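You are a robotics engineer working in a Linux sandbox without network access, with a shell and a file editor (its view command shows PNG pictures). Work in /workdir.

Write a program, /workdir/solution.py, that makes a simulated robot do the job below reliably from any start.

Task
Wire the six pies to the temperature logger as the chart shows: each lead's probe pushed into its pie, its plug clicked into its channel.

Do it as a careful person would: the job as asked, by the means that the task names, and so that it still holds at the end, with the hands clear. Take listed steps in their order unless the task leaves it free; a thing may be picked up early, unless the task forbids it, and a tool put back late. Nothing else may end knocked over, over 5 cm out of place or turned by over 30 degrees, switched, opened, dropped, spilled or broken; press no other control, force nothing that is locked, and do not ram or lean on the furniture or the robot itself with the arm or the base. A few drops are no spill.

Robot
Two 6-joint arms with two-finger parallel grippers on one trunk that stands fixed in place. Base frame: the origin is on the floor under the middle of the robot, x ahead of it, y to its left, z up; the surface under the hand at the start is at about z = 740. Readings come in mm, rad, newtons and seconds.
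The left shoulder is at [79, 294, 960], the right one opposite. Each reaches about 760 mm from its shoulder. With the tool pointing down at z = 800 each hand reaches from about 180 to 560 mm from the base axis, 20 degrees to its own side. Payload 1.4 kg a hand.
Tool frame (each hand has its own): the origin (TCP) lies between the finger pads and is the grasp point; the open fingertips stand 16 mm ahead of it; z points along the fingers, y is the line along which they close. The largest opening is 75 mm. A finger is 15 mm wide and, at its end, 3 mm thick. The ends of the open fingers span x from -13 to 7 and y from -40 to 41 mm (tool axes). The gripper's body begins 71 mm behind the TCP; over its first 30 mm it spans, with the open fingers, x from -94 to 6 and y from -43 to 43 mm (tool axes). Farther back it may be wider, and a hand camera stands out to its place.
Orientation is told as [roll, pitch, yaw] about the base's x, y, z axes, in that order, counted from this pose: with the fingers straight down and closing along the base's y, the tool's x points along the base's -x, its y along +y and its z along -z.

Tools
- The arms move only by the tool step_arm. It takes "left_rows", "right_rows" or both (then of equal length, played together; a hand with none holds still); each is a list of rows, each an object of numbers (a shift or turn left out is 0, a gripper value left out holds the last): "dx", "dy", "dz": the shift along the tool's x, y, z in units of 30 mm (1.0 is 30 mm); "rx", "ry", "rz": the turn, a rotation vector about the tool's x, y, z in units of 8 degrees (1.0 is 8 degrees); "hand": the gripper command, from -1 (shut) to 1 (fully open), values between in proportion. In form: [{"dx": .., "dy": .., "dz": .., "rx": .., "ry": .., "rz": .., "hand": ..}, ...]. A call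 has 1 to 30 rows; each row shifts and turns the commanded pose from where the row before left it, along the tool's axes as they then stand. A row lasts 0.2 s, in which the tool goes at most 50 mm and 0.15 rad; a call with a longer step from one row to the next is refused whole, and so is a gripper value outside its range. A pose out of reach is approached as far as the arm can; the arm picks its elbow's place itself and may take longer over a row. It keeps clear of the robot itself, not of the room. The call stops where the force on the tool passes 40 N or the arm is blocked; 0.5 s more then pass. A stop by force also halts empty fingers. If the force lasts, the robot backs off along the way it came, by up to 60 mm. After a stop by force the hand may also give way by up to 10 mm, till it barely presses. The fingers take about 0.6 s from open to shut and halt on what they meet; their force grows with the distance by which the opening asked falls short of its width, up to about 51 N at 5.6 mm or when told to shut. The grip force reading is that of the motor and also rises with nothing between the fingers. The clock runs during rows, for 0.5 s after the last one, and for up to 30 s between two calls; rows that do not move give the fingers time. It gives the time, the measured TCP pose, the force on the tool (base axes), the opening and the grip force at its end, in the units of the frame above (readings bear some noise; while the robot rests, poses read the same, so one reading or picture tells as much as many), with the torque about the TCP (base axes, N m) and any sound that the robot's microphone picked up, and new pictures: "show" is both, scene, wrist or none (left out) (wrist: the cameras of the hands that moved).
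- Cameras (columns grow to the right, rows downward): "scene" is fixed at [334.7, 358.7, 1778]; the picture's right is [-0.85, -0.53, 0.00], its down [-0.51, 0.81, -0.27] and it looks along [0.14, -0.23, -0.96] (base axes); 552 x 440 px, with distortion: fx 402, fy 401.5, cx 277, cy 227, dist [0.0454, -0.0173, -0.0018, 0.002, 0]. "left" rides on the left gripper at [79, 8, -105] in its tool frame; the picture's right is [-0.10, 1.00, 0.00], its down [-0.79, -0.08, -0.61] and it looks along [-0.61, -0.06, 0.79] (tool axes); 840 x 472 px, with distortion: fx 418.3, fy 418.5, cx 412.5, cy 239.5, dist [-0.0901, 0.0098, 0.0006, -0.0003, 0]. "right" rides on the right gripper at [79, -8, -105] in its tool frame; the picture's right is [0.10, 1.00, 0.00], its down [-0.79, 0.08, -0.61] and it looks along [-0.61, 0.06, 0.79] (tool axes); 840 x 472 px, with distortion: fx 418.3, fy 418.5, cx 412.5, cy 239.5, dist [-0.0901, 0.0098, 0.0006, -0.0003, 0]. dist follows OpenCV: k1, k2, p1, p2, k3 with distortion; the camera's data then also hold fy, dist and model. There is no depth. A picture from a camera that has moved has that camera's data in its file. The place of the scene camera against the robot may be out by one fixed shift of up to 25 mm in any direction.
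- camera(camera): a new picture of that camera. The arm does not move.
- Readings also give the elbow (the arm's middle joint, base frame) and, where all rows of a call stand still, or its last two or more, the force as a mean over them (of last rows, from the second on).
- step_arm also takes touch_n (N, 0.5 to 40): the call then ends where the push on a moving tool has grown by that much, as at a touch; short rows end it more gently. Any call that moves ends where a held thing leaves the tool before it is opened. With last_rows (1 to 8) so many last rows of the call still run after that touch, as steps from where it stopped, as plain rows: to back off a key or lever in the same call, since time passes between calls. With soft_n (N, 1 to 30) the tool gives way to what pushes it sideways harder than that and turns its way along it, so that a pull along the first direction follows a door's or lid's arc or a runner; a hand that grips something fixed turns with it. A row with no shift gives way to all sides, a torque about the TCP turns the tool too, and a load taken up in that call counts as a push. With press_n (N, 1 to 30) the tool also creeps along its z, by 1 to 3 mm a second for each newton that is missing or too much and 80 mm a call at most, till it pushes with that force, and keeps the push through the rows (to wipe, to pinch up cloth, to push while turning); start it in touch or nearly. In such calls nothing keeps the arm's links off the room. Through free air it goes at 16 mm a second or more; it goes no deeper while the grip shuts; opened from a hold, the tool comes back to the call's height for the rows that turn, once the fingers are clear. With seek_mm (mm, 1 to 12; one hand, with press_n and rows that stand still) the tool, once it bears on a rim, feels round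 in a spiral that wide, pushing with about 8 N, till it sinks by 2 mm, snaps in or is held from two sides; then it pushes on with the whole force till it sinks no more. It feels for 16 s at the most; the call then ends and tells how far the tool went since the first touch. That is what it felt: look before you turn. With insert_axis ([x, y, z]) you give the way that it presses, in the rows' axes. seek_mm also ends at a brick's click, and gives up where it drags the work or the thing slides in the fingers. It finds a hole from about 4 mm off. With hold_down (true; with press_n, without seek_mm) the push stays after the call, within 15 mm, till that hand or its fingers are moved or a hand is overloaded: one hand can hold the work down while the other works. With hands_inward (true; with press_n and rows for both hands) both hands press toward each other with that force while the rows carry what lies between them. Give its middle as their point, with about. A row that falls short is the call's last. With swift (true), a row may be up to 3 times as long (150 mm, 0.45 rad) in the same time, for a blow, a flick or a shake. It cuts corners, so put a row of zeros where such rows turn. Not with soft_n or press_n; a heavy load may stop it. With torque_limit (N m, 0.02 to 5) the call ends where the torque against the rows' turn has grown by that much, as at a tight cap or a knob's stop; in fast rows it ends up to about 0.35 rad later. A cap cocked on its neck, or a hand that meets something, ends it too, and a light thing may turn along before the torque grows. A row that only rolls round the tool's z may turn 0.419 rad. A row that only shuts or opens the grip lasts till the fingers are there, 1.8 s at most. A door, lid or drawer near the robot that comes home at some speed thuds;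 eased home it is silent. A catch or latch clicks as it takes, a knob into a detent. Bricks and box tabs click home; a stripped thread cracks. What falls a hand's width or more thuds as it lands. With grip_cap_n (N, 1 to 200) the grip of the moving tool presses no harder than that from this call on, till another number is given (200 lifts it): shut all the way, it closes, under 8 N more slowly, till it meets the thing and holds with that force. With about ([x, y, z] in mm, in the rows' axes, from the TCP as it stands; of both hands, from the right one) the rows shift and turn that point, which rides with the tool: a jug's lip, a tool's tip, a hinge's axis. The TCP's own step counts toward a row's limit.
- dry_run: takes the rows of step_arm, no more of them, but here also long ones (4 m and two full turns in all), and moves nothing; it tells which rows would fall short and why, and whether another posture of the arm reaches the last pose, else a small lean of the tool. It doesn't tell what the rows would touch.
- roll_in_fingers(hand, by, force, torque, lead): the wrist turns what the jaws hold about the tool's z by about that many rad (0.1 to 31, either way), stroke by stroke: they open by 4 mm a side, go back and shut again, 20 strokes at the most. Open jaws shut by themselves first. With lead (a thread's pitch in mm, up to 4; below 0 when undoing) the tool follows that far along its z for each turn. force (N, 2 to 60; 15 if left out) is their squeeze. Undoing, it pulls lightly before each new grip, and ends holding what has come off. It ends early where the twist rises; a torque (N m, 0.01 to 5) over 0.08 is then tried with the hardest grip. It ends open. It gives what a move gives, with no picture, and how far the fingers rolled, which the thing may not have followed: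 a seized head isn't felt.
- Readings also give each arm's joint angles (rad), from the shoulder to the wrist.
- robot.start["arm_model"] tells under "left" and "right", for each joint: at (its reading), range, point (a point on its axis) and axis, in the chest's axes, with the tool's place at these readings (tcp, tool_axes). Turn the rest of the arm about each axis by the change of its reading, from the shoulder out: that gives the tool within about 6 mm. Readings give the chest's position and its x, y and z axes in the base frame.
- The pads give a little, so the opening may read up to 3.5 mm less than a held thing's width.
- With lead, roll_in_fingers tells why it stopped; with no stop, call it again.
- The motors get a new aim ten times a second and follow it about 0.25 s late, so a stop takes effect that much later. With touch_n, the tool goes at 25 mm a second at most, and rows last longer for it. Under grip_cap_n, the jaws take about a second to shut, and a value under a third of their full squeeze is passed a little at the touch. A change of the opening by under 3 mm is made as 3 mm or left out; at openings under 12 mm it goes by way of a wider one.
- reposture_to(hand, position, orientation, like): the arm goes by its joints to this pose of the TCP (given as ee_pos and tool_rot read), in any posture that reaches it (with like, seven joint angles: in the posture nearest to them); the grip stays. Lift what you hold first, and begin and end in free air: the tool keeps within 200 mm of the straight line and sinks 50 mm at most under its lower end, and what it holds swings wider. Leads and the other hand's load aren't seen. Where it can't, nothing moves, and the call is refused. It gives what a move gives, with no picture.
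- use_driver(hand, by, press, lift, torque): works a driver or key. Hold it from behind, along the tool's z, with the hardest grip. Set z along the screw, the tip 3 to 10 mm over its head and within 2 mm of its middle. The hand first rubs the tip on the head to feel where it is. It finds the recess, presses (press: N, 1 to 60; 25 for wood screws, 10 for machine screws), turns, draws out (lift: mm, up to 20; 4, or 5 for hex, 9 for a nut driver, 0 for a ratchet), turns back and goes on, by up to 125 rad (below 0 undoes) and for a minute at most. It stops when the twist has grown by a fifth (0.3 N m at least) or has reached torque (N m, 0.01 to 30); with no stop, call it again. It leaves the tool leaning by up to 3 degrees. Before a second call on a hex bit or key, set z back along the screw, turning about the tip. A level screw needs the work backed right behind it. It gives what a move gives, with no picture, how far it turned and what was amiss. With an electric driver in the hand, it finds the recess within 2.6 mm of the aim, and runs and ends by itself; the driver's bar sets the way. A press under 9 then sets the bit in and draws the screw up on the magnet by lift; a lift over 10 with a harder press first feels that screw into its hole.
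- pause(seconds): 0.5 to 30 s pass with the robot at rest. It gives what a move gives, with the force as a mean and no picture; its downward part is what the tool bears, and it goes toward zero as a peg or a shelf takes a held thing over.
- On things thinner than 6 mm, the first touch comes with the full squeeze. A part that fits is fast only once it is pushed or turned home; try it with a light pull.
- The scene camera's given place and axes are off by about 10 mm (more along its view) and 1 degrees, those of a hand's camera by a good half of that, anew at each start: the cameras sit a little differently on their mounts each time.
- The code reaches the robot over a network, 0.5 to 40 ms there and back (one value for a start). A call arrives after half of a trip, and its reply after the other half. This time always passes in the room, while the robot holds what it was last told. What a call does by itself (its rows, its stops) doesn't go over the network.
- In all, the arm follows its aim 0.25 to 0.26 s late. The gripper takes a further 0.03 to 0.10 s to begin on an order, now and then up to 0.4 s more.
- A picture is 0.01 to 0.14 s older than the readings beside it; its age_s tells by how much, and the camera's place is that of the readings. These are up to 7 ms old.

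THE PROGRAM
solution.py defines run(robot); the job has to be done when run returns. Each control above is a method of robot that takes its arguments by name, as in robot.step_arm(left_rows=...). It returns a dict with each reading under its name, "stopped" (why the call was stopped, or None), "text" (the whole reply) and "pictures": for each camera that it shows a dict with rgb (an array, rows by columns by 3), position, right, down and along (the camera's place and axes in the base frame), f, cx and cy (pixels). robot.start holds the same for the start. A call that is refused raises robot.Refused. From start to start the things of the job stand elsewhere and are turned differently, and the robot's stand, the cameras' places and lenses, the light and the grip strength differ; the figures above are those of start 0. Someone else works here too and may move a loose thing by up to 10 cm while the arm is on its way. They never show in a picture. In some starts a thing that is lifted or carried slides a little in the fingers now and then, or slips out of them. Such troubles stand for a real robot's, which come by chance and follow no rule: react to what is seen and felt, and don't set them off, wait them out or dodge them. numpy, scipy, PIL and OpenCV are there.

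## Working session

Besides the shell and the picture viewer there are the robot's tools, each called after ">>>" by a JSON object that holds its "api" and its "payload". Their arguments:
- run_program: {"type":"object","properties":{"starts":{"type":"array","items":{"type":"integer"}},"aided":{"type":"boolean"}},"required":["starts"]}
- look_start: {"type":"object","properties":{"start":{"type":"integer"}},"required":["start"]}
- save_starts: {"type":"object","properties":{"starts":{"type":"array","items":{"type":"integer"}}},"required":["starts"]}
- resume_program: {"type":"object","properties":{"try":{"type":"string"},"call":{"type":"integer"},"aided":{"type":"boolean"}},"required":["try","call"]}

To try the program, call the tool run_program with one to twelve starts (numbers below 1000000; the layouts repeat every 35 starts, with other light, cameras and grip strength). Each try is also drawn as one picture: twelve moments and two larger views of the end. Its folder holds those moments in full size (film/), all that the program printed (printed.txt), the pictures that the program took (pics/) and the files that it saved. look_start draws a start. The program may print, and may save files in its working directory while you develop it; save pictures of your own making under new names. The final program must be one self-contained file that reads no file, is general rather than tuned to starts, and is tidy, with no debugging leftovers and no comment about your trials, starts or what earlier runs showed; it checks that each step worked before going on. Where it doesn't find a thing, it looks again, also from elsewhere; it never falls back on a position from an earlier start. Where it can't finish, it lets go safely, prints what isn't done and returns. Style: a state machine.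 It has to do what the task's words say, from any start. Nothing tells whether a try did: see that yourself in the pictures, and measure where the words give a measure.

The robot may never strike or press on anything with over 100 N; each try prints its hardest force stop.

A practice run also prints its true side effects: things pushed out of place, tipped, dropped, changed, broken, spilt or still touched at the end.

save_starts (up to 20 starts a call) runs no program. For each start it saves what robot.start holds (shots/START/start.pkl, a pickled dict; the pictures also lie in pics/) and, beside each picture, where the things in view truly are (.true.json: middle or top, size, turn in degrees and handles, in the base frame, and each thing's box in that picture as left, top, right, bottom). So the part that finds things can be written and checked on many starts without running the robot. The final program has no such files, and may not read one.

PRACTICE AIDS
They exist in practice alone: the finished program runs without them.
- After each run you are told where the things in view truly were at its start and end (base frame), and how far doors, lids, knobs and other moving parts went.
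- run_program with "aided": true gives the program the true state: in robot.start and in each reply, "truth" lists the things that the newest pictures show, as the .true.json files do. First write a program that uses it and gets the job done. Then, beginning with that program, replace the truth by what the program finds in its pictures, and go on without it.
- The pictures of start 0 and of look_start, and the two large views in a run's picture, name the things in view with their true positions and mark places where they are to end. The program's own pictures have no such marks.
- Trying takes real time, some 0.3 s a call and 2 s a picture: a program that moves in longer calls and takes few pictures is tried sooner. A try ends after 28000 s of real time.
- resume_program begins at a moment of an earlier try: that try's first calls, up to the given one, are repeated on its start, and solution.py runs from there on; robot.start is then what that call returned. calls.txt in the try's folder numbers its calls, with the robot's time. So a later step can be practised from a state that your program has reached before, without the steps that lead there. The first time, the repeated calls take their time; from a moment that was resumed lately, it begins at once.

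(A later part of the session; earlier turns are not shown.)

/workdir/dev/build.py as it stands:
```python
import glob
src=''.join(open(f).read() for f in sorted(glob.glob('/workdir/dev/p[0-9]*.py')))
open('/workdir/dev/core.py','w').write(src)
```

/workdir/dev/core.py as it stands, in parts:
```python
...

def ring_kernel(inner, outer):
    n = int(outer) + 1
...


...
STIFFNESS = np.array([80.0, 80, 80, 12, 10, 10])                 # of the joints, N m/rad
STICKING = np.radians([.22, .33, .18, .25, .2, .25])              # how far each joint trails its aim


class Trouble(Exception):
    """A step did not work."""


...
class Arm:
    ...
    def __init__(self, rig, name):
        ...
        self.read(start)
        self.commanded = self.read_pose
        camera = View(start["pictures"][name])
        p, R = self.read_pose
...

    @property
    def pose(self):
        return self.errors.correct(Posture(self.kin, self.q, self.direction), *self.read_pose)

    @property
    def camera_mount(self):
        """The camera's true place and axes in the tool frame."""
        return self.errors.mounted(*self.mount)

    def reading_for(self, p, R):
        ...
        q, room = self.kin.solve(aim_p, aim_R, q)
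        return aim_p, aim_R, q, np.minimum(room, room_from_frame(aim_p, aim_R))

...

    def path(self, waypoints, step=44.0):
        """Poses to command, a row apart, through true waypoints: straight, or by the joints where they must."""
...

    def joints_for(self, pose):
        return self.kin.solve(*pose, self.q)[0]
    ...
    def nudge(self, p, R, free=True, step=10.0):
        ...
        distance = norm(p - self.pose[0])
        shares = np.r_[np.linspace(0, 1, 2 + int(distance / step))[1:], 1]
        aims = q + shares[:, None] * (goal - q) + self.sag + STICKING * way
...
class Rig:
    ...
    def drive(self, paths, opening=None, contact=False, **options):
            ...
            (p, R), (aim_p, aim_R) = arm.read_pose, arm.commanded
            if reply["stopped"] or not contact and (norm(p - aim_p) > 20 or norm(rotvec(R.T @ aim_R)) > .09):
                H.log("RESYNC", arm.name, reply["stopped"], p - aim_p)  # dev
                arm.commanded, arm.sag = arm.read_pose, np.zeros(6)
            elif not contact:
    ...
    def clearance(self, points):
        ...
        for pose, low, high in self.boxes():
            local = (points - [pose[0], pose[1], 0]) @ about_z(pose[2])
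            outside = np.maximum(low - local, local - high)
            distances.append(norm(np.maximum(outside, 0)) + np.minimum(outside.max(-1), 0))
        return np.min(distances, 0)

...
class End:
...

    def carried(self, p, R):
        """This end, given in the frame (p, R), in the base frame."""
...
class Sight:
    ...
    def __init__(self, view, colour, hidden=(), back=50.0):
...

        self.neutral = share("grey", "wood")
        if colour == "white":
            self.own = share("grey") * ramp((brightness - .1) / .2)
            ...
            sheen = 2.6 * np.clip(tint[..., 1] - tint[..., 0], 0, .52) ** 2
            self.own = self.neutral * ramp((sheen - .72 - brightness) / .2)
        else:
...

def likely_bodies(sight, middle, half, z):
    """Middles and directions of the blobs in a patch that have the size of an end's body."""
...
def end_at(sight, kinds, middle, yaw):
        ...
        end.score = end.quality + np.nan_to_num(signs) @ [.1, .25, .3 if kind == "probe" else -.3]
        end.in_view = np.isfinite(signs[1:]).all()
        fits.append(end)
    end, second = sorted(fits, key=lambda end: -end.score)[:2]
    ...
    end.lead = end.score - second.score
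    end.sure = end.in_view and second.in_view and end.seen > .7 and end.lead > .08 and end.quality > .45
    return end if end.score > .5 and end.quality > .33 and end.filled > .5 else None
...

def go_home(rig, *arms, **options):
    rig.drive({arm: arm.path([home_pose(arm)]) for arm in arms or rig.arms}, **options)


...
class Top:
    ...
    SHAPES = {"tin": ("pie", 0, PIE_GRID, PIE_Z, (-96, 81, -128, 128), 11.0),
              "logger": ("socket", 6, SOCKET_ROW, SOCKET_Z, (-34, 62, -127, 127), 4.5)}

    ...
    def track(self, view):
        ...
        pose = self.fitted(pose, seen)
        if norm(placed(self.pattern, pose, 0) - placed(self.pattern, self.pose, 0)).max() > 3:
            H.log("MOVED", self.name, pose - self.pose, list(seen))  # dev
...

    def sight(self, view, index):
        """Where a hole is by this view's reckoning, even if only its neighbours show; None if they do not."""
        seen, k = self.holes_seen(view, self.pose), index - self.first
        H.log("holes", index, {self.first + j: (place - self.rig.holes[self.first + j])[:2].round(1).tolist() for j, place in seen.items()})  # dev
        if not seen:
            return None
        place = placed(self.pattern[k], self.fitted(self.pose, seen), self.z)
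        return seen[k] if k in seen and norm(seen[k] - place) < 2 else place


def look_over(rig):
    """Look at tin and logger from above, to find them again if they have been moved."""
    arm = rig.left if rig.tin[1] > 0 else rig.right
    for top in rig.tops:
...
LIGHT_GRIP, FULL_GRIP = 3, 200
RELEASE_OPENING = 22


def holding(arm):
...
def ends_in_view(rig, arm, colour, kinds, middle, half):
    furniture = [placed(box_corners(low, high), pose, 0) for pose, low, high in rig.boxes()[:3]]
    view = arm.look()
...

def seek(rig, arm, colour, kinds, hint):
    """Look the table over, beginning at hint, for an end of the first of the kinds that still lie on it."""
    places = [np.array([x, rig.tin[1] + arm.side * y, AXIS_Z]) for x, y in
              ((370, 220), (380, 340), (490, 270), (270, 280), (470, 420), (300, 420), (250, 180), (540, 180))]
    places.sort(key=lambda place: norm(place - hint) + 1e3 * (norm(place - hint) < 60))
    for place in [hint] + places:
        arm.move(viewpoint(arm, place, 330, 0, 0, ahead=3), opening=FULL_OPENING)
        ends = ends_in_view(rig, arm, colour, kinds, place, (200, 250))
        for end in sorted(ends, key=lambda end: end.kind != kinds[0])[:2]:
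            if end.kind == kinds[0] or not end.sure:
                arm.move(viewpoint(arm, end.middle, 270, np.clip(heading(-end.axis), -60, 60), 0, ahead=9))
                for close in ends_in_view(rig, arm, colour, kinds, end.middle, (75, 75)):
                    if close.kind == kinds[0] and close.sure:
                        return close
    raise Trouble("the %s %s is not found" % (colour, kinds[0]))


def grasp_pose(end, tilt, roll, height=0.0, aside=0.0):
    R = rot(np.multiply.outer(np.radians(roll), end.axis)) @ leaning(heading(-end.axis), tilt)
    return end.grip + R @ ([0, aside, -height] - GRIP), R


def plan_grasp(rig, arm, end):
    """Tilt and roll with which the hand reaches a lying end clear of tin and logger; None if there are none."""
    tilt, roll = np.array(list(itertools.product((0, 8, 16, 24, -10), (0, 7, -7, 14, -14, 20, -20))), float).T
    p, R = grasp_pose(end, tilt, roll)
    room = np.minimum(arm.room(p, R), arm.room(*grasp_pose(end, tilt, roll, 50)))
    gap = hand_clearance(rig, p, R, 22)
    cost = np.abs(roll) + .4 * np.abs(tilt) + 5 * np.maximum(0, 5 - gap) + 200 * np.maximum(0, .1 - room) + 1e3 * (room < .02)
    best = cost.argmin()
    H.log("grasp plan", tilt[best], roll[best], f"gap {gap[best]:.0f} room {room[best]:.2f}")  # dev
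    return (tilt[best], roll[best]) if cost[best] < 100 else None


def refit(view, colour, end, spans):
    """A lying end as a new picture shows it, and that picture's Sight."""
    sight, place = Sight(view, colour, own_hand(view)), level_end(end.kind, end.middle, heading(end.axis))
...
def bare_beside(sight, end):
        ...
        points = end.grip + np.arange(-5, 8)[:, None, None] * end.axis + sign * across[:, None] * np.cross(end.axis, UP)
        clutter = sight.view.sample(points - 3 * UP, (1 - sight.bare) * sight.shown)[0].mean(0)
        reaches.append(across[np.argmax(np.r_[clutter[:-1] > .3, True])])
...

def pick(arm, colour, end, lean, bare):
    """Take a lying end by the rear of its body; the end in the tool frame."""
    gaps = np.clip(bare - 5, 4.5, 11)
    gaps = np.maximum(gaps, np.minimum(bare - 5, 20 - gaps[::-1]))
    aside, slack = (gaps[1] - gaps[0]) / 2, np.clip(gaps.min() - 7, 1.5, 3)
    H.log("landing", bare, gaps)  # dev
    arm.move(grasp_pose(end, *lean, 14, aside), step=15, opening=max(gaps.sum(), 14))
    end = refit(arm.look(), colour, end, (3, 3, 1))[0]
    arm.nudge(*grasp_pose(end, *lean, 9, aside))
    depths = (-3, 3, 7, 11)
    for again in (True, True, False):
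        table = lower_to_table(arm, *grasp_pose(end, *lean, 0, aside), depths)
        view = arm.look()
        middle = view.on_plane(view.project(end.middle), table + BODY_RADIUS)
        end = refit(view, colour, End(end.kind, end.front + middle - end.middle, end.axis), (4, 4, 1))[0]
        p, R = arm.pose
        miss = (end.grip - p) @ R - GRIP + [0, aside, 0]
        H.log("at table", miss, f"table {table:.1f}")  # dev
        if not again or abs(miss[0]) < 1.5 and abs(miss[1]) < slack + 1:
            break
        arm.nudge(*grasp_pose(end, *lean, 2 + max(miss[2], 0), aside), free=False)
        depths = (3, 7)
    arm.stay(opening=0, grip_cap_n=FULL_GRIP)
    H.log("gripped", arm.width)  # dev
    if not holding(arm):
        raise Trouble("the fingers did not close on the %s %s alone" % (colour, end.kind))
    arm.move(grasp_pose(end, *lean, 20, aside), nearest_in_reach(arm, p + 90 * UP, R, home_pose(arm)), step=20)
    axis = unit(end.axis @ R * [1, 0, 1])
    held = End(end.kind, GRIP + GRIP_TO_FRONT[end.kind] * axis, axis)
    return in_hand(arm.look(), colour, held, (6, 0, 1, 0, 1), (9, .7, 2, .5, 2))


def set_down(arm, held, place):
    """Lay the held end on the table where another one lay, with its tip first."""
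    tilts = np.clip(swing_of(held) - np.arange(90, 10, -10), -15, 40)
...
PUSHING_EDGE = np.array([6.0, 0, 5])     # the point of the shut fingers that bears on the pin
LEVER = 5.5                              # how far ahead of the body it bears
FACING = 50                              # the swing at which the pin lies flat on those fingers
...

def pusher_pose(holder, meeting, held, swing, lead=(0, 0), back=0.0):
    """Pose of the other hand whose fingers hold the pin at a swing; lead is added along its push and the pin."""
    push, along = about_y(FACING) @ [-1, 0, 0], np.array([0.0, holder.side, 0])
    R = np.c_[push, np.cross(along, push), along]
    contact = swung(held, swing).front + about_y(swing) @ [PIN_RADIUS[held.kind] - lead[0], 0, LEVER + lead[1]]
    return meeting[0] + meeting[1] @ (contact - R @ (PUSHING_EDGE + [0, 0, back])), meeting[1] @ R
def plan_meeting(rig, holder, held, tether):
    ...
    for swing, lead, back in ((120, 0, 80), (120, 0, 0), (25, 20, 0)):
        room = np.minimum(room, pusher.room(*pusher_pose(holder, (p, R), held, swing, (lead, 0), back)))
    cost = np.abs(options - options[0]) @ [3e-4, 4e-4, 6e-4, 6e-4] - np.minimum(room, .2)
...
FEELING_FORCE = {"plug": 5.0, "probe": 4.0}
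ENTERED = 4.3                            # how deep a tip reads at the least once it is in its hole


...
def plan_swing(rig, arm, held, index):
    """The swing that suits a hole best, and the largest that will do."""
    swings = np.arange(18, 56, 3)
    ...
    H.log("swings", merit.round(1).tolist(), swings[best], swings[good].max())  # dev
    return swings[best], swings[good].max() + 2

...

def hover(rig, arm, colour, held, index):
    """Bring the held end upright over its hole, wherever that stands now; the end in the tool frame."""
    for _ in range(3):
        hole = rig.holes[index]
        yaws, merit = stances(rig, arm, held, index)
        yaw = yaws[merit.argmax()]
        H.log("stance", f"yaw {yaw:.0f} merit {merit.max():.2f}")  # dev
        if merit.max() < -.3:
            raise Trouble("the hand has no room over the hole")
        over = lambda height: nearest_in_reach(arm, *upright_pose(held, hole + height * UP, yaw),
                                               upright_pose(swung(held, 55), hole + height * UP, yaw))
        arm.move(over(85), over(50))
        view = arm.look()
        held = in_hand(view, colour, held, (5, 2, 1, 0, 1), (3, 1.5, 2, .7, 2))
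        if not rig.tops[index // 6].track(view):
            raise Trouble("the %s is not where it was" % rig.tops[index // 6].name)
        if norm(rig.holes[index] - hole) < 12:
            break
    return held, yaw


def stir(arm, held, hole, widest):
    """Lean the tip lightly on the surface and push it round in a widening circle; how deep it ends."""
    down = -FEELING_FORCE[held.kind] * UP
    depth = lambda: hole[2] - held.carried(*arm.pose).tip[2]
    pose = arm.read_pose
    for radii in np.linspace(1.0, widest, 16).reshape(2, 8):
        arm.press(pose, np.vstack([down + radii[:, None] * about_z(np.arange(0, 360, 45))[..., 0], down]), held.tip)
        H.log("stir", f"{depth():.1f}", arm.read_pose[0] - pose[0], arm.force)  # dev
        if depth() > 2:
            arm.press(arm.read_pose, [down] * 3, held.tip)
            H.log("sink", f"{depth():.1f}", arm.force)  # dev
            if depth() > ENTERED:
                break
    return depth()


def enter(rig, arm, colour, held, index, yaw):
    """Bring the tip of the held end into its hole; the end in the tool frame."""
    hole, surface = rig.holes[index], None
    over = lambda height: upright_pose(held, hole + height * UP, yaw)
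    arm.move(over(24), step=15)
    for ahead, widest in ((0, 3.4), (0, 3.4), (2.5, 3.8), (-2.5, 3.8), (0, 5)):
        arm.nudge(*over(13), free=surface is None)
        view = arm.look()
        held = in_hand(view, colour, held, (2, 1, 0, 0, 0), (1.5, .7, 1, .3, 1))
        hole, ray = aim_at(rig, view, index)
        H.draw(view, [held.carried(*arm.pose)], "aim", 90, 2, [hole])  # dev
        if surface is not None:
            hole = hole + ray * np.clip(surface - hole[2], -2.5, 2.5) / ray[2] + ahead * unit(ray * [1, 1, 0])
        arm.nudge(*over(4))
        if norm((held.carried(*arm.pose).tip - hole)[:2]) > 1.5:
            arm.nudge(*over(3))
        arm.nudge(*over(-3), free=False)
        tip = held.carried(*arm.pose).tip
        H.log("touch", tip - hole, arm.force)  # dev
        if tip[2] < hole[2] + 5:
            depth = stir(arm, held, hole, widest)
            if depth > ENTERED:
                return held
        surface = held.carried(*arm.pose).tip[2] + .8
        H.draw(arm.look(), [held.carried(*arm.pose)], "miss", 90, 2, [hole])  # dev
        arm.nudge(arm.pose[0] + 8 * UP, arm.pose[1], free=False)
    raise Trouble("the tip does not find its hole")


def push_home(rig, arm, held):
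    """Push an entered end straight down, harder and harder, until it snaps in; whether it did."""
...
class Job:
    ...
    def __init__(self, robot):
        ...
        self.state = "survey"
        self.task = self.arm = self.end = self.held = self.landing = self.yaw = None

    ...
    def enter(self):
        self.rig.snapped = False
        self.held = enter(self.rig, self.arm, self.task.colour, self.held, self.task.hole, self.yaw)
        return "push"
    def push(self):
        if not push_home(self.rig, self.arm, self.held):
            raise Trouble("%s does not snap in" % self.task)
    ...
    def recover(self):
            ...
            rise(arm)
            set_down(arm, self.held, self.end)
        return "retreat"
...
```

View /workdir/o.png

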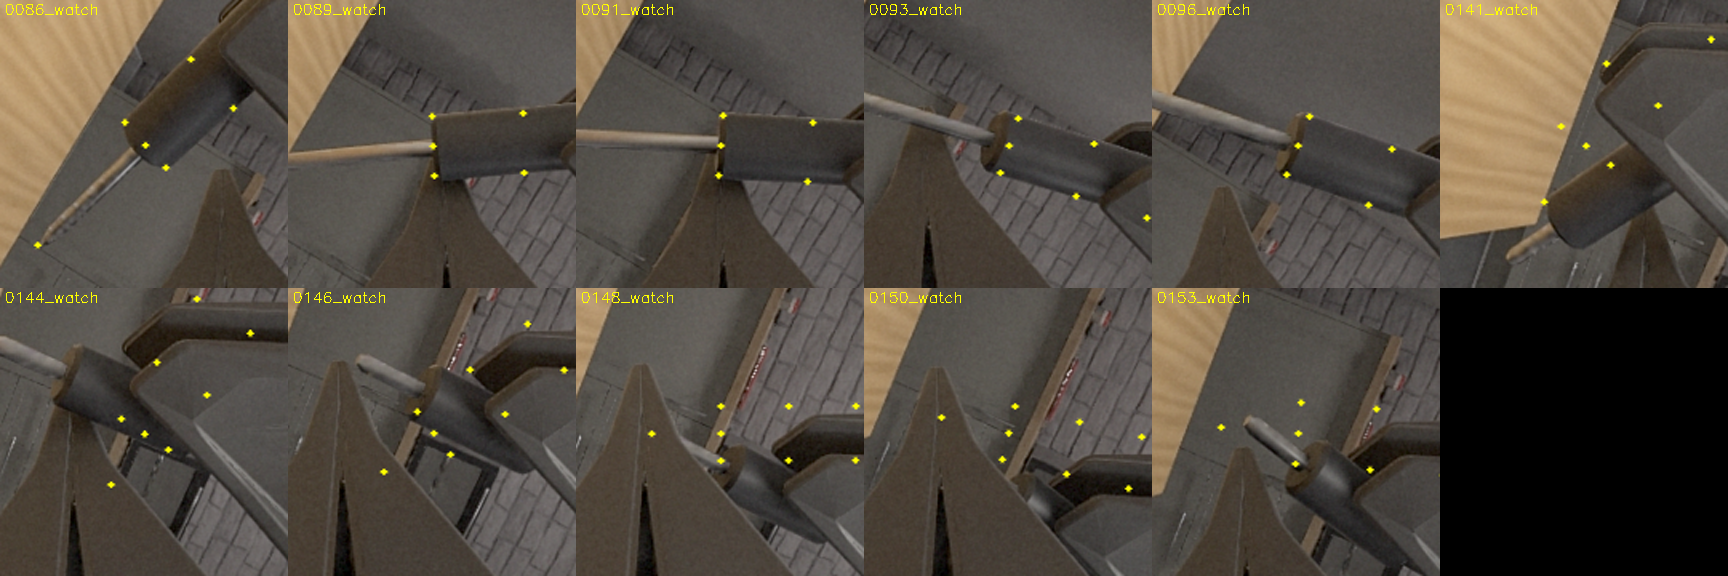

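```bash
cd /workdir; mkdir -p old2; cp dev/p[0-9]*.py old2/; cat > dev/sub.py <<'E'
def sub(name,*pairs):
    import glob
    f=glob.glob(f'/workdir/dev/{name}_*.py')[0]; s=open(f).read()
    for a,b in zip(pairs[::2],pairs[1::2]):
        assert s.count(a)==1,(name,s.count(a),a)
        s=s.replace(a,b)
    open(f,'w').write(s)
def fn(name,func,new):
    """replace a whole top-level function or method"""
    import glob,re
    f=glob.glob(f'/workdir/dev/{name}_*.py')[0]; s=open(f).read()
    m=re.search(r'^( *)def '+func+r'\(',s,re.M); ind=m.group(1)
    e=re.search(r'\n\n+(?= {0,%d}[^ \n])'%len(ind),s[m.start():])
    end=m.start()+e.start() if e else len(s.rstrip('\n'))
    open(f,'w').write(s[:m.start()]+new.strip('\n')+s[end:])
E
python3 - <<'E'
import sys; sys.path.insert(0,'/workdir/dev')
from sub import *
sub('p1','''def ring_kernel(''','''def box_distance(points, low, high):
    """Distance of points from a box; below 0 inside it."""
    outside = np.maximum(low - points, points - high)
    return norm(np.maximum(outside, 0)) + np.minimum(outside.max(-1), 0)


def ring_kernel(''')
sub('p2','''# how far each joint trails its aim
''','''# how far each joint trails its aim
# The controller keeps these spheres round the left hand (centre in its tool frame, radius) out of these boxes.
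HAND_SPHERES = np.array([[76, 14, -132, 46], [-30, 20, -65, 75], [-30, -20, -65, 75], [-12, 49, -187, 28],
                         [-12, -49, -187, 28], [4, 38, -4, 34], [4, -38, -4, 34]], float)
FRAME_BOXES = np.array([[[-500, -420, 0], [142, 420, 845]], [[-500, 266, 0], [89, 334, 983]]], float)
''',
'room_from_frame(aim_p, aim_R))','room_from_frame(aim_p, aim_R, self.side))',
'''        self.commanded = self.read_pose
        camera''','''        self.commanded, self.in_step = self.read_pose, True     # in_step: whether the commanded pose is known exactly
        camera''',
'''    def path(self, waypoints''','''    def reaches(self, *poses):
        """Whether the controller would take the tool through some true poses."""
        commanded = self.commanded
        rows = self.rows([self.reading_for(*pose)[:2] for pose in poses])
        self.commanded = commanded
        return "fall short" not in self.rig.robot.dry_run(**{self.name + "_rows": rows})["text"]

    def path(self, waypoints''',
'''    def joints_for(self, pose):''','''    def get_in_step(self):
        """In free air, command a pose outright, so that the rows start from a known one again."""
        p, R = self.commanded
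        angles = Rotation.from_matrix(R @ FINGERS_DOWN).as_euler("xyz")
        like = np.insert(self.q, 2, 0)
        self.read(self.rig.robot.reposture_to(hand=self.name, position=p.tolist(), orientation=angles.tolist(), like=like.tolist()))
        self.in_step = True
        H.log("in step", self.name, self.read_pose[0] - p)  # dev

    def joints_for(self, pose):''',
'''        shares = np.r_[np.linspace''','''        if distance > 60:
            raise Trouble("the %s arm has not followed its commands" % self.name)
        shares = np.r_[np.linspace''',
'''            if reply["stopped"] or not contact and (norm(p - aim_p) > 20 or norm(rotvec(R.T @ aim_R)) > .09):''',
'''            lag = max(norm(p - aim_p), 220 * norm(rotvec(R.T @ aim_R)) * (not contact))
            if reply["stopped"] or lag > (36 + 1.5 * norm(arm.force) if contact else 20):''',
'''arm.commanded, arm.sag = arm.read_pose, np.zeros(6)''','''arm.commanded, arm.in_step, arm.sag = arm.read_pose, False, arm.sag * bool(reply["stopped"])''',
'''            local = (points - [pose[0], pose[1], 0]) @ about_z(pose[2])
            outside = np.maximum(low - local, local - high)
            distances.append(norm(np.maximum(outside, 0)) + np.minimum(outside.max(-1), 0))
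''','''            distances.append(box_distance((points - [pose[0], pose[1], 0]) @ about_z(pose[2]), low, high))
''')
fn('p2','room_from_frame','''
def room_from_frame(p, R, side):
    """How far a hand stays from the robot's own frame, with 200 mm counted like a radian of a joint's room."""
    mirror = [1, side, 1]
    centres = (p[..., None, :] + (HAND_SPHERES[:, :3] * mirror) @ inverse(R)) * mirror
    gaps = np.minimum(*(box_distance(centres, *box) for box in FRAME_BOXES)) - HAND_SPHERES[:, 3]
    return (gaps.min(-1) - 4) / 200
''')
sub('p3','self.neutral = share("grey", "wood")\n','self.neutral = share("grey", "wood", "crust")\n',
'self.own = self.neutral * ramp((sheen','self.own = share("grey", "wood") * ramp((sheen',
'''        end.in_view = np.isfinite(signs[1:]).all()
''','''        end.told = np.isfinite(signs[1:1 + len(kinds)]).all()
''',
'''end.sure = end.in_view and second.in_view and end.seen > .7 and end.lead > .08 and end.quality > .45''',
'''end.sure = end.lead > (.08 if end.told else .25) and end.seen > .7 and end.quality > .45''',
'''    def carried(self, p, R):''','''    @property
    def raised(self):
        """How much higher its middle is than when it lies level, if it rests on the table with its rear up."""
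        sine, half = -self.axis[..., 2], BODY_LENGTH[self.kind] / 2
        cosine = np.sqrt(1 - sine ** 2)
        on_tip = (half + PIN_LENGTH[self.kind]) * sine + PIN_RADIUS[self.kind] * cosine
        return np.maximum(half * sine + BODY_RADIUS * cosine, on_tip) - BODY_RADIUS

    def carried(self, p, R):''',
'''def likely_bodies(''','''def pitched_end(kind, middle, yaw, eye):
    """Placing as in level_end, but with the rear held up by 18 degrees and steps of 6, on the same line of sight."""
    def place(x):
        level = level_end(kind, middle, yaw)(x)
        axis = (about_z(heading(level.axis)) @ about_y(np.maximum(18 + 6 * x[:, 3], 0)))[..., 0]
        toward = eye - level.middle
        centre = level.middle + toward * (End(kind, level.front, axis).raised / toward[:, 2])[:, None]
        return End(kind, centre + axis * BODY_LENGTH[kind] / 2, axis)
    return place


def likely_bodies(''')
sub('p4','''    rig.drive({arm: arm.path([home_pose(arm)]) for arm in arms or rig.arms}, **options)
''','''    rig.drive({arm: arm.path([home_pose(arm)]) for arm in arms or rig.arms})
    for arm in arms or rig.arms:
        if not arm.in_step:
            arm.get_in_step()
''','def go_home(rig, *arms, **options):','def go_home(rig, *arms):',
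'(-34, 62, -127, 127), 4.5)}','(-34, 62, -127, 127), 7.0)}',
'placed(self.pattern, self.pose, 0)).max() > 3:','placed(self.pattern, self.pose, 0)).max() > 5:')
fn('p4','sight','''
    def sight(self, view, index):
        """Where a hole is by this view's reckoning, even if only its neighbours show; None if they do not."""
        seen, k = self.holes_seen(view, self.pose), index - self.first
        holes = placed(self.pattern, self.pose, self.z)
        H.log("holes", index, {self.first + j: (place - holes[j])[:2].round(1).tolist() for j, place in seen.items()})  # dev
        while k in seen or len(seen) > 1:
            fitted, points, pixels = copy.copy(view), holes[list(seen)], view.project(list(seen.values()))
            if self.rig.fit_view(fitted, points, pixels, (2.5, .7)) < 1.5:
                return view.pos + view.R @ ((holes[k] - fitted.pos) @ fitted.R)
            del seen[max(seen, key=lambda j: norm(seen[j] - holes[j]))]
        return None
''')
sub('p5','for pose, low, high in rig.boxes()[:3]]','for pose, low, high in rig.boxes()]')
fn('p5','seek','''
def seek(rig, arm, colour, kinds, hint):
    """Look the table over, beginning at hint, for an end of the first of the kinds that still lie on it."""
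    places = [np.array([x, rig.tin[1] + arm.side * y, AXIS_Z]) for x, y in
              ((370, 220), (380, 340), (490, 270), (270, 280), (470, 420), (300, 420), (250, 180), (540, 180))]
    places.sort(key=lambda place: norm(place - hint) + 1e3 * (norm(place - hint) < 60))
    doubtful = []
    for place in [hint] + places:
        arm.move(viewpoint(arm, place, 330, 0, 0, ahead=3), opening=FULL_OPENING)
        ends = ends_in_view(rig, arm, colour, kinds, place, (200, 250))
        for end in sorted(ends, key=lambda end: end.kind != kinds[0])[:2]:
            if end.kind == kinds[0] or not end.sure:
                arm.move(viewpoint(arm, end.middle, 270, np.clip(heading(-end.axis), -60, 60), 0, ahead=9))
                for close in ends_in_view(rig, arm, colour, kinds, end.middle, (75, 75)):
                    if close.kind == kinds[0] and close.score > .7:
                        alike = [other for other in doubtful if norm(other.tip - close.tip) < 12]
                        if close.sure or len(alike) > 1:
                            return close
                        doubtful.append(close)
    if not doubtful:
        raise Trouble("the %s %s is not found" % (colour, kinds[0]))
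    return max(doubtful, key=lambda end: end.score + end.lead)
''')
fn('p5','plan_grasp','''
def plan_grasp(rig, arm, end):
    """Tilt and roll with which the hand reaches a lying end clear of tin and logger; None if there are none."""
    leans = np.array(list(itertools.product((0, 8, 16, 24, -10), (0, 7, -7, 14, -14, 20, -20))), float)
    tilt, roll = leans.T
    room = np.minimum(*(arm.room(*grasp_pose(end, tilt, roll, height)) for height in (-8, 50)))
    gap = hand_clearance(rig, *grasp_pose(end, tilt, roll), 22)
    cost = np.abs(roll) + .4 * np.abs(tilt) + 5 * np.maximum(0, 5 - gap) + 200 * np.maximum(0, .1 - room) + 1e3 * (room < .01)
    for k in np.argsort(cost)[:12]:
        H.log("grasp plan", leans[k], f"gap {gap[k]:.0f} room {room[k]:.2f} cost {cost[k]:.0f}")  # dev
        if cost[k] < 100 and arm.reaches(*(grasp_pose(end, *leans[k], height) for height in (50, -12))):
            return leans[k]
    return None
''')
fn('p5','refit','''
def refit(view, colour, end, spans, table=TABLE_Z):
    """A lying end as a new picture shows it on a table at this height, and that picture's Sight."""
    sight = Sight(view, colour, own_hand(view))
    lying = end.kind, view.on_plane(view.project(end.middle), table + BODY_RADIUS), heading(end.axis)
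    place = level_end(*lying)
    found = sight.refine(place, sight.search(place, spans)[0], np.full(3, 9.0))
    if found.quality < .82:
        place = pitched_end(*lying, view.pos)
        pitched = sight.refine(place, sight.search(place, spans + (2,))[0], np.full(4, 9.0))
        H.log(f"level q{found.quality:.2f} pitched {-pitched.axis[2] * 57:.0f} q{pitched.quality:.2f}")  # dev
        if pitched.axis[2] < -.12 and pitched.quality > found.quality + .04:
            found = pitched
    H.log("refit", found.middle - end.middle, f"{heading(-found.axis):.1f} q{found.quality:.2f} seen{found.seen:.2f}")  # dev
    H.draw(view, [found], "refit", 100)  # dev
    if found.quality < .25:
        raise Trouble("the %s %s has moved" % (colour, end.kind))
    return found, sight
''')
sub('p5','''        clutter = sight.view.sample(points - 3 * UP, (1 - sight.bare)''','''        points[..., 2] = TABLE_Z + 3
        clutter = sight.view.sample(points, (1 - sight.bare)''')
fn('p5','pick','''
def pick(arm, colour, end, lean, bare):
    """Take a lying end by the rear of its body; the end in the tool frame."""
    gaps = np.clip(bare - 5, 4.5, 11)
    gaps = np.maximum(gaps, np.minimum(bare - 5, 20 - gaps[::-1]))
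    aside, slack = (gaps[1] - gaps[0]) / 2, np.clip(gaps.min() - 7, 1.5, 3)
    over = lambda height: grasp_pose(end, *lean, height, aside)
    lifted = lambda: end.grip[2] - end.middle[2] + end.raised
    H.log("landing", bare, gaps)  # dev
    arm.move(over(14), step=15, opening=max(gaps.sum(), 14))
    end = refit(arm.look(), colour, end, (3, 3, 1))[0]
    arm.nudge(*over(9))
    depths = (-3, 3, 7, 11)
    for again in (True, True, False):
        table = lower_to_table(arm, *over(-lifted()), depths)
        end = refit(arm.look(), colour, end, (4, 4, 1), table)[0]
        p, R = arm.pose
        miss = (end.grip - p) @ R - GRIP + [0, aside, 0]
        H.log("at table", miss, f"table {table:.1f} lifted {lifted():.1f}")  # dev
        if not again or lifted() > 3 or abs(miss[0]) < 1.5 and abs(miss[1]) < slack + 1:
            break
        arm.nudge(*over(2 + max(miss[2], 0)), free=False)
        depths = (3, 7)
    if lifted() > 3:
        arm.settle(*over(0), tolerance=1.2, rounds=2)
    arm.stay(opening=0, grip_cap_n=FULL_GRIP)
    H.log("gripped", arm.width)  # dev
    if not holding(arm):
        raise Trouble("the fingers did not close on the %s %s alone" % (colour, end.kind))
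    arm.move(over(20), nearest_in_reach(arm, p + 90 * UP, R, home_pose(arm)), step=20)
    axis = unit(end.axis @ R * [1, 0, 1])
    held = End(end.kind, GRIP + GRIP_TO_FRONT[end.kind] * axis, axis)
    return in_hand(arm.look(), colour, held, (6, 0, 1, 0, 1), (9, .7, 2, .5, 2))
''')
fn('p5','set_down','''
def set_down(rig, arm, held, near):
    """Lay the held end on open table near a place, letting it swing level about its tip in a light grip."""
    spots = near * [1, 1, 0] + np.array([[x, arm.side * y, TABLE_Z] for x in range(-60, 121, 30) for y in range(-60, 121, 30)])
    cost = norm(spots - near) + 4 * np.maximum(75 - rig.clearance(spots), 0) + 4 * np.maximum(rig.tin[0] - 30 - spots[:, 0], 0)
    spot = spots[cost.argmin()]
    tilts = np.clip(swing_of(held) - 90, -15, 0) + np.arange(0, 41, 10)
    Rs = leaning(heading(spot - arm.base) / 2, tilts)
    k = np.argmax(np.minimum(arm.room(spot + 90 * UP, Rs), arm.room(spot, Rs)) > .04)
    R, level = Rs[k], swung(held, 90 + tilts[k])
    tip = spot + R @ (level.tip - level.grip)
    p = tip - R @ held.tip
    above = nearest_in_reach(arm, np.r_[p[:2], 900], R, home_pose(arm))
    arm.move(above, (np.r_[p[:2], max(p[2], TABLE_Z + 16) + 20], R))
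    arm.stay(opening=0, grip_cap_n=LIGHT_GRIP)
    for share in np.linspace(0, 1, 6):
        end = swung(held, swing_of(held) + share * (swing_of(level) - swing_of(held)))
        p = tip - R @ end.tip
        arm.nudge(np.r_[p[:2], max(p[2], TABLE_Z + 16)], R, free=False)
        if arm.force[2] > 9:
            break
    arm.relax()
    arm.stay(2, opening=RELEASE_OPENING)
    arm.move((arm.pose[0] + 30 * UP, R), above, step=25)
''')
sub('p6','LEVER = 5.5                              #','LEVER = 8.0                              #',
'swing, lead=(0, 0), back=0.0):','swing, lead=0.0, back=0.0):',
'''at a swing; lead is added along its push and the pin."""''','''at a swing; lead is added along its push."""''',
'[PIN_RADIUS[held.kind] - lead[0], 0, LEVER + lead[1]]','[PIN_RADIUS[held.kind] - lead, 0, LEVER]',
'held, swing, (lead, 0), back)','held, swing, lead, back)')
fn('p6','pivot','''
def pivot(rig, holder, colour, held, least, wanted, most):
    """Swing the held end toward wanted, till it is under most; the end in the tool frame."""
    pusher, meeting = rig.other(holder), holder.pose
    swing = swing_of(held)
    pose = lambda end, swing, lead=0, back=0: pusher_pose(holder, meeting, end, swing, lead, back)
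    pusher.move(pose(held, swing + 30, back=50), pose(held, swing + 30), step=25)
    seen = first = watch(holder, colour, swung(End(held.kind, held.front - [0, 0, 3], held.axis), swing), 8, swing - 28, swing + 14)
    swing, lead = swing_of(seen), 7.0
    for _ in range(3):
        pusher.nudge(*pose(first, swing + 8))
        loosen(holder)
        for _ in range(8):
            aim = max(wanted, swing - 35, least + .35 * (swing - least))
            pusher.nudge(*pose(first, aim, lead), free=False)
            seen = watch(holder, colour, seen, 4, aim - 22, swing + 4)
            swing = swing_of(seen)
            lever = ((pusher.pose[0] + pusher.pose[1] @ PUSHING_EDGE - holder.pose[0]) @ holder.pose[1] - seen.front) @ seen.axis  # dev
            H.log(f"aim {aim:.0f} lead {lead:.1f} lever {lever:.1f} slid", seen.grip - first.grip, pusher.force, holder.squeeze)  # dev
            if swing < min(wanted + 5, most):
                break
            lead += np.clip(.6 * np.radians(swing - aim) * GRIP_TO_FRONT[held.kind], -7, 6)
        holder.stay(opening=0, grip_cap_n=FULL_GRIP)
        pusher.nudge(*pose(first, swing + 25), free=False)
        seen = watch(holder, colour, seen, 4, swing - 8, swing + 12)
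        swing = swing_of(seen)
        if swing < most + 1.5:
            break
    slid = (seen.grip - first.grip) * [1, 0, 1]
    return swung(End(held.kind, held.front + slid, held.axis), swing)
''')
sub('p7','''ENTERED = 4.3                            # how deep a tip reads at the least once it is in its hole
''','''TESTING_FORCE = {"plug": 10.0, "probe": 5.0}
ENTERED = {"plug": 7.5, "probe": 9.0}    # how deep a tip in its hole reads at the least under the testing force
HELD_BY_CATCH = {"plug": 9.0, "probe": 16.0}     # and how deep at the catch
''',
'''    """The swing that suits a hole best, and the largest that will do."""''','''    """The least swing that will do for a hole, the one that suits it best, and the largest."""''',
'return swings[best], swings[good].max() + 2','return min(swings[good].min(), swings[best] - 6), swings[best], swings[good].max() + 2')
fn('p7','aim_at','''
def choose_stance(rig, arm, held, index):
    hole = rig.holes[index]
    yaws, merit = stances(rig, arm, held, index)
    for k in np.argsort(-merit):
        H.log("stance", f"yaw {yaws[k]:.0f} merit {merit[k]:.2f}")  # dev
        heights = 26, -PIN_LENGTH[held.kind] - 15
        if merit[k] > -.3 and arm.reaches(*(upright_pose(held, hole + height * UP, yaws[k]) for height in heights)):
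            return yaws[k]
    raise Trouble("the hand has no room over the hole")
''')
fn('p7','hover','''
def hover(rig, arm, colour, held, index):
    """Bring the held end upright over its hole, wherever that stands now; the end and the hand's direction."""
    top, moved = rig.tops[index // 6], True
    for _ in range(4):
        hole, yaw = rig.holes[index], choose_stance(rig, arm, held, index)
        over = lambda height: nearest_in_reach(arm, *upright_pose(held, hole + height * UP, yaw),
                                               upright_pose(swung(held, 55), hole + height * UP, yaw))
        arm.move(over(80), over(50), over(26))
        view = arm.look()
        held = in_hand(view, colour, held, (5, 2, 1, 0, 1), (3, 1.5, 2, .7, 2))
        if top.sight(view, index) is not None or not moved:
            return held, yaw
        arm.move(over(80), viewpoint(arm, np.r_[top.pose[:2], top.z], 290, yaw, 15, ahead=14))
        if not top.track(arm.look()):
            raise Trouble("the %s is not where it was" % top.name)
        moved = norm(rig.holes[index] - hole) > 5
    raise Trouble("the %s keeps moving" % top.name)


def tip_depth(arm, held, hole):
    return hole[2] - held.carried(*arm.pose).tip[2]


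def sinks(arm, held, hole):
    """Whether the tip goes on down under a firmer push, as only one in its hole does."""
    before = tip_depth(arm, held, hole)
    for _ in range(2):
        p, R = arm.read_pose
        arm.press((p - 2.5 * UP, R), [-TESTING_FORCE[held.kind] * UP] * 3, held.tip)
        depth = tip_depth(arm, held, hole)
        H.log("sink", f"{depth:.1f}", arm.read_pose[0] - p, arm.force)  # dev
        if arm.rig.snapped or depth > ENTERED[held.kind] - 2 * (depth - before > 3.5):
            return True
    return False
''')
fn('p7','stir','''
def stir(arm, held, hole, widest):
    """Lean the tip lightly on the surface and push it round in a widening circle; whether it finds the hole."""
    down, pose, tested = -FEELING_FORCE[held.kind] * UP, arm.read_pose, 2.0
    for radii in np.linspace(1.0, widest, 16).reshape(2, 8):
        arm.press(pose, np.vstack([down + radii[:, None] * about_z(np.arange(0, 360, 45))[..., 0], down]), held.tip)
        depth = tip_depth(arm, held, hole)
        H.log("stir", f"{depth:.1f}", arm.read_pose[0] - pose[0], arm.force)  # dev
        if depth > tested:
            if sinks(arm, held, hole):
                return True
            tested = depth + 1.5
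    return False
''')
fn('p7','enter','''
def enter(rig, arm, colour, held, index, yaw):
    """Bring the tip of the held end into its hole; the end in the tool frame, and where the hole is."""
    hole, surface = rig.holes[index], None
    over = lambda height: upright_pose(held, hole + height * UP, yaw)
    for ahead, widest in ((0, 3.4), (0, 3.4), (2.5, 3.8), (-2.5, 3.8), (0, 5)):
        arm.nudge(*over(13), free=surface is None)
        view = arm.look()
        held = in_hand(view, colour, held, (2, 1, 0, 0, 0), (1.5, .7, 1, .3, 1))
        hole = rig.tops[index // 6].sight(view, index)
        hole = rig.holes[index] if hole is None else hole
        H.draw(view, [held.carried(*arm.pose)], "aim", 90, 2, [hole])  # dev
        if surface is not None:
            ray = unit(hole - view.pos)
            hole = hole + ray * np.clip(surface - hole[2], -4, 4) / ray[2] + ahead * unit(ray * [1, 1, 0])
        arm.nudge(*over(4))
        if norm((held.carried(*arm.pose).tip - hole)[:2]) > 1.5:
            arm.nudge(*over(3))
        arm.nudge(*over(-3), free=False)
        H.log("touch", held.carried(*arm.pose).tip - hole, arm.force)  # dev
        if tip_depth(arm, held, hole) > -5 and stir(arm, held, hole, widest):
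            return held, hole
        surface = held.carried(*arm.pose).tip[2] + 1
        H.draw(arm.look(), [held.carried(*arm.pose)], "miss", 90, 2, [hole])  # dev
        arm.nudge(arm.pose[0] + 8 * UP, arm.pose[1], free=False)
    raise Trouble("the tip does not find its hole")
''')
fn('p7','push_home','''
def push_home(rig, arm, held, hole):
    """Push an entered end straight down, harder and harder, until it snaps in; whether it did."""
    p, R = arm.read_pose

    def press(force, ahead):
        reply = arm.press((np.r_[p[:2], arm.read_pose[0][2] - ahead], R), [-force * UP] * 3, held.tip)
        H.log("press", force, f"depth {tip_depth(arm, held, hole):.1f}", arm.read_pose[0] - p, arm.force, reply["stopped"], rig.snapped)  # dev
        return reply

    if held.kind == "probe":
        press(4, 6)
    for force in range(8 if held.kind == "probe" else 12, 33, 4):
        if rig.snapped or press(force, 2)["stopped"] or rig.snapped:
            break
        askew = norm((arm.read_pose[0] - p)[:2]) > 5
        if askew or force >= 16 and tip_depth(arm, held, hole) < HELD_BY_CATCH[held.kind]:
            break
    if force > 16:
        press(force / 2, 0)
    press(4, 0)
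    press(0, 0)
    return rig.snapped
''')
sub('p8','self.landing = self.yaw = None','self.landing = self.yaw = self.hole = None',
'self.held = enter(','self.held, self.hole = enter(','push_home(self.rig, self.arm, self.held)','push_home(self.rig, self.arm, self.held, self.hole)',
'set_down(arm, self.held, self.end)','set_down(rig, arm, self.held, self.end.grip)')
E
python3 dev/build.py; python3 -c "
import sys; sys.path.insert(0,'dev'); import core"; cat dev/t27.py
```

```text
import sys; sys.path.insert(0,'dev')
from ev import *
import core
H.log=lambda *a: out.append(a)
job=pickle.load(open('runs/017_start1/ck/65_choose.pkl','rb')); rig=job.rig
core.survey=lambda rig:None
for tin in [(433,92),(420,115),(430,-90),(350,0),(270,110),(270,-90)]:
    rig.tin=np.r_[tin,0.]; rig.logger=rig.tin+[148,0,0]; rig.standing=set(); job.tasks=[]; job.survey(); print(tin)
    for t in job.tasks:
        out=[]; t0=time.time()
        held=End(t.kind,GRIP+[GRIP_TO_FRONT[t.kind],0,0],np.array([1.,0,0]))
        w,m=plan_swing(rig,t.arm,held,t.hole); t1=time.time()
        yaws,merit=stances(rig,t.arm,swung(held,w),t.hole)
        plan_meeting(rig,t.arm,held,rig.holes[t.partner.hole]+42*UP if t.partner.done else None)
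        print('  ',t,w,m,'off',(merit.argmax()-4)*10,f'{merit.max():.2f}',out[-1][1:],out[0][1] if merit.max()<.7 else '',f'{t1-t0:.1f} {time.time()-t1:.1f}s' if tin[0]==433 else '')
        t.done=True; rig.standing.add(t.hole)
```

```bash
cd /workdir; python3 - <<'E'
import sys; sys.path.insert(0,'/workdir/dev')
from sub import *
fn('p5','in_hand','''
def in_hand(view, colour, held, spans, spread, trust=0.0, known=None):
    """The held end, in the tool frame, as its hand's camera shows it.

    Its size tells its distance only roughly, so that gets the given trust. For the rest the end
    keeps its expected distance or, if a known direction is given, its expected place along that."""
    view = in_tool_frame(view)
    sight, place = Sight(view, colour, own_hand(view)), near_held(held)
    found = sight.refine(place, sight.search(place, spans)[0], np.array(spread))
    H.draw(view, [found], "hand", 100)  # dev
    if not holding(view) or found.quality < .2:
        raise Trouble("the %s %s is not in the fingers" % (colour, held.kind))
    ray = unit(found.tip - view.pos)
    known = ray if known is None else known
    farther = (found.grip - held.grip) @ known / (ray @ known)
    found.front = found.front - ray * ((1 - trust) * farther + trust * SEEMS_FARTHER)
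    H.log("in hand", found.grip, f"swing {swing_of(found):.1f} skew {found.axis[1] * 57:.1f} farther {farther:.1f} q{found.quality:.2f} seen{found.seen:.2f} w{view.width} needle {sight.needle(found, 17, 30):.2f}")  # dev
    return found
''')
sub('p5','RELEASE_OPENING = 22\n','RELEASE_OPENING = 22\nSEEMS_FARTHER = 2.5                              # by how much blur makes a held end look too far from the camera\n',
'''    arm.stay(opening=0, grip_cap_n=FULL_GRIP)
    H.log("gripped"''','''    p, R = arm.pose
    arm.stay(opening=0, grip_cap_n=FULL_GRIP)
    H.log("gripped"''',
'''    held = End(end.kind, GRIP + GRIP_TO_FRONT[end.kind] * axis, axis)
    return in_hand(arm.look(), colour, held, (6, 0, 1, 0, 1), (9, .7, 2, .5, 2))''',
'''    held = End(end.kind, (end.grip - p) @ R * [1, 0, 1] + GRIP_TO_FRONT[end.kind] * axis, axis)
    return in_hand(arm.look(), colour, held, (6, 0, 1, 0, 1), (9, 2, 2, .5, 2), known=unit(np.cross(axis, [0, 1, 0])))''')
sub('p6','watch(holder, colour, swung(End(held.kind, held.front - [0, 0, 3], held.axis), swing), 8,','watch(holder, colour, held, 8,')
sub('p7','(5, 2, 1, 0, 1), (3, 1.5, 2, .7, 2))','(6, 3, 1, 0, 1), (4, 2.5, 2, .7, 2), trust=.5)',
'(2, 1, 0, 0, 0), (1.5, .7, 1, .3, 1))','(3, 1, 0, 0, 0), (3, 2, 1, .3, 1), trust=.15)')
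s=open('/workdir/dev/t27.py').read().replace('w,m=plan','l,w,m=plan').replace("t,w,m,","t,l,w,m,")
open('/workdir/dev/t27.py','w').write(s)
E
python3 dev/build.py; python3 dev/t27.py | cut -c1-170
```

```text
(433, 92)
   the black probe 24 30 44 off 0 1.00 (array([-10., 190.,  35.,  20.]), 'room 0.56')  0.2 0.1s
   the black plug 48 54 56 off 10 0.58 (array([-10., 190.,  35.,  20.]), 'room 0.56') [-18.2, -16.5, -14.8, -13.1, -11.4, -9.7, -8.0, -6.3, -4.2, -3.0, -1.1, 0.9, 0.6] 0.
   the white probe 18 30 44 off 0 1.00 (array([-10., 190.,  35.,  20.]), 'room 0.56')  0.1 0.1s
   the white plug 39 45 50 off 0 1.00 (array([-10., 190.,  35.,  20.]), 'room 0.56')  0.2 0.2s
   the purple plug 30 36 44 off 0 1.00 (array([-10., 190.,  35.,  20.]), 'room 0.56')  0.2 0.1s
   the purple probe 18 30 44 off 0 1.00 (array([-10., 190.,  35.,  20.]), 'room 0.56')  0.1 0.1s
   the green plug 18 30 44 off 0 1.00 (array([-10., 190.,  35.,  20.]), 'room 0.42')  0.1 0.1s
   the green probe 18 30 44 off 0 1.00 (array([-10., 190.,  35.,  20.]), 'room 0.41')  0.1 0.1s
   the blue probe 18 30 44 off 0 1.00 (array([-10., 190.,  35.,  20.]), 'room 0.41')  0.1 0.1s
   the blue plug 27 33 44 off 20 0.86 (array([-10., 190.,  35.,  20.]), 'room 0.42')  0.2 0.1s
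   the red probe 18 30 44 off 0 1.00 (array([-10., 190.,  35.,  20.]), 'room 0.41')  0.1 0.1s
   the red plug 21 30 44 off 20 0.90 (array([-10., 190.,  35.,  20.]), 'room 0.42')  0.2 0.1s
(420, 115)
   the black probe 27 33 44 off 0 1.00 (array([-10., 190.,  35.,  20.]), 'room 0.57')  
   the black plug 48 54 56 off 0 0.62 (array([-10., 190.,  35.,  20.]), 'room 0.57') [-19.0, -17.3, -15.5, -13.7, -12.0, -10.2, -8.2, -6.0, -5.3, -3.7, -2.1, 0.1, 0.6] 
   the white probe 18 30 44 off 0 1.00 (array([-10., 190.,  35.,  20.]), 'room 0.57')  
   the white plug 39 45 50 off 0 1.00 (array([-10., 190.,  35.,  20.]), 'room 0.57')  
   the purple plug 30 36 44 off 0 1.00 (array([-10., 190.,  35.,  20.]), 'room 0.57')  
   the purple probe 18 30 44 off 0 1.00 (array([-10., 190.,  35.,  20.]), 'room 0.57')  
   the green plug 18 30 44 off 0 1.00 (array([-10., 190.,  35.,  20.]), 'room 0.34')  
   the green probe 18 30 44 off 0 1.00 (array([-10., 190.,  35.,  20.]), 'room 0.33')  
   the blue probe 18 30 44 off 0 1.00 (array([-10., 190.,  35.,  20.]), 'room 0.33')  
   the blue plug 24 33 44 off 20 0.89 (array([-10., 190.,  35.,  20.]), 'room 0.34')  
   the red probe 18 30 44 off 0 1.00 (array([-10., 190.,  35.,  20.]), 'room 0.33')  
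   the red plug 18 30 44 off 20 0.90 (array([-10., 190.,  35.,  20.]), 'room 0.34')  
(430, -90)
   the green plug 30 36 44 off 0 1.00 (array([-10., 190.,  35.,  20.]), 'room 0.57')  
   the green probe 18 30 44 off 0 1.00 (array([-10., 190.,  35.,  20.]), 'room 0.57')  
   the blue probe 18 30 44 off 0 1.00 (array([-10., 190.,  35.,  20.]), 'room 0.57')  
   the blue plug 48 54 56 off 0 0.63 (array([-10., 190.,  35.,  20.]), 'room 0.57') [-17.6, -15.8, -14.2, -12.5, -10.8, -9.1, -7.5, -5.8, -4.0, -2.4, -0.7, 1.0, 0.6] 
   the red probe 18 30 44 off 0 1.00 (array([-10., 190.,  35.,  20.]), 'room 0.57')  
   the red plug 39 45 50 off -20 0.90 (array([-10., 190.,  35.,  20.]), 'room 0.57')  
   the black probe 18 30 44 off 0 1.00 (array([-10., 190.,  35.,  20.]), 'room 0.35')  
   the black plug 27 33 44 off -30 0.85 (array([-10., 190.,  35.,  20.]), 'room 0.35')  
   the white probe 18 30 44 off 0 1.00 (array([-10., 190.,  35.,  20.]), 'room 0.35')  
   the white plug 21 30 44 off -20 0.90 (array([-10., 190.,  35.,  20.]), 'room 0.35')  
   the purple plug 18 30 44 off 0 1.00 (array([-10., 190.,  35.,  20.]), 'room 0.35')  
   the purple probe 18 30 44 off 0 1.00 (array([-10., 190.,  35.,  20.]), 'room 0.35')  
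(350, 0)
   the green plug 18 30 44 off 0 1.00 (array([-10., 190.,  35.,  20.]), 'room 0.40')  
   the green probe 18 30 44 off 0 1.00 (array([-10., 190.,  35.,  20.]), 'room 0.38')  
   the blue probe 18 30 44 off 0 1.00 (array([-10., 190.,  35.,  20.]), 'room 0.38')  
   the blue plug 24 33 44 off 0 1.00 (array([-10., 190.,  35.,  20.]), 'room 0.40')  
   the red probe 18 30 44 off 0 1.00 (array([-10., 190.,  35.,  20.]), 'room 0.38')  
   the red plug 18 30 44 off 0 1.00 (array([-10., 190.,  35.,  20.]), 'room 0.40')  
   the black probe 18 30 44 off 0 1.00 (array([-10., 190.,  35.,  20.]), 'room 0.35')  
   the black plug 24 30 44 off 20 0.87 (array([-10., 190.,  35.,  20.]), 'room 0.38')  
   the white probe 18 30 44 off 0 1.00 (array([-10., 190.,  35.,  20.]), 'room 0.35')  
   the white plug 18 30 44 off -30 0.85 (array([-10., 190.,  35.,  20.]), 'room 0.38')  
   the purple plug 18 33 44 off 0 1.00 (array([-10., 190.,  35.,  20.]), 'room 0.38')  
   the purple probe 18 30 44 off 0 1.00 (array([-10., 190.,  35.,  20.]), 'room 0.35')  
(270, 110)
   the black probe 18 30 44 off 0 1.00 (array([ 30., 190.,  35.,  20.]), 'room 0.21')  
   the black plug 27 33 44 off 0 1.00 (array([ 30., 190.,  35.,  20.]), 'room 0.24')  
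   the white probe 12 18 44 off -10 0.95 (array([ 30., 190.,  35.,  20.]), 'room 0.21')  
   the white plug 18 33 44 off 0 1.00 (array([ 30., 190.,  35.,  20.]), 'room 0.24')  
   the purple plug 18 33 44 off 0 1.00 (array([ 30., 190.,  35.,  20.]), 'room 0.24')  
   the purple probe 18 30 44 off 0 1.00 (array([ 30., 190.,  35.,  20.]), 'room 0.21')  
   the green plug 18 33 44 off 0 1.00 (array([ 30., 190.,  35.,  20.]), 'room 0.29')  
   the green probe 12 18 26 off 10 0.95 (array([ 30., 190.,  35.,  20.]), 'room 0.27')  
   the blue probe 18 30 44 off 0 1.00 (array([ 30., 190.,  35.,  20.]), 'room 0.27')  
   the blue plug 18 30 44 off -30 0.85 (array([ 30., 190.,  35.,  20.]), 'room 0.29')  
   the red probe 12 18 29 off -10 0.95 (array([ 30., 190.,  35.,  20.]), 'room 0.27')  
   the red plug 18 36 44 off 20 0.90 (array([ 30., 190.,  35.,  20.]), 'room 0.29')  
(270, -90)
   the green plug 18 33 44 off 0 1.00 (array([ 30., 190.,  35.,  20.]), 'room 0.26')  
   the green probe 12 18 23 off 40 0.77 (array([ 30., 190.,  35.,  20.]), 'room 0.23')  
   the blue probe 18 30 44 off 0 1.00 (array([ 30., 190.,  35.,  20.]), 'room 0.23')  
   the blue plug 24 33 44 off 0 1.00 (array([ 30., 190.,  35.,  20.]), 'room 0.26')  
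   the red probe 12 18 26 off 30 0.85 (array([ 30., 190.,  35.,  20.]), 'room 0.23')  
   the red plug 18 33 44 off 0 1.00 (array([ 30., 190.,  35.,  20.]), 'room 0.26')  
   the black probe 18 30 44 off 0 1.00 (array([ 30., 190.,  35.,  20.]), 'room 0.21')  
   the black plug 18 30 44 off 30 0.85 (array([ 30., 190.,  35.,  20.]), 'room 0.24')  
   the white probe 12 18 26 off -30 0.82 (array([ 30., 190.,  35.,  20.]), 'room 0.21')  
   the white plug 18 30 44 off -30 0.85 (array([ 30., 190.,  35.,  20.]), 'room 0.24')  
   the purple plug 18 33 44 off 0 1.00 (array([ 30., 190.,  35.,  20.]), 'room 0.24')  
   the purple probe 18 30 44 off 0 1.00 (array([ 30., 190.,  35.,  20.]), 'room 0.21')  
```

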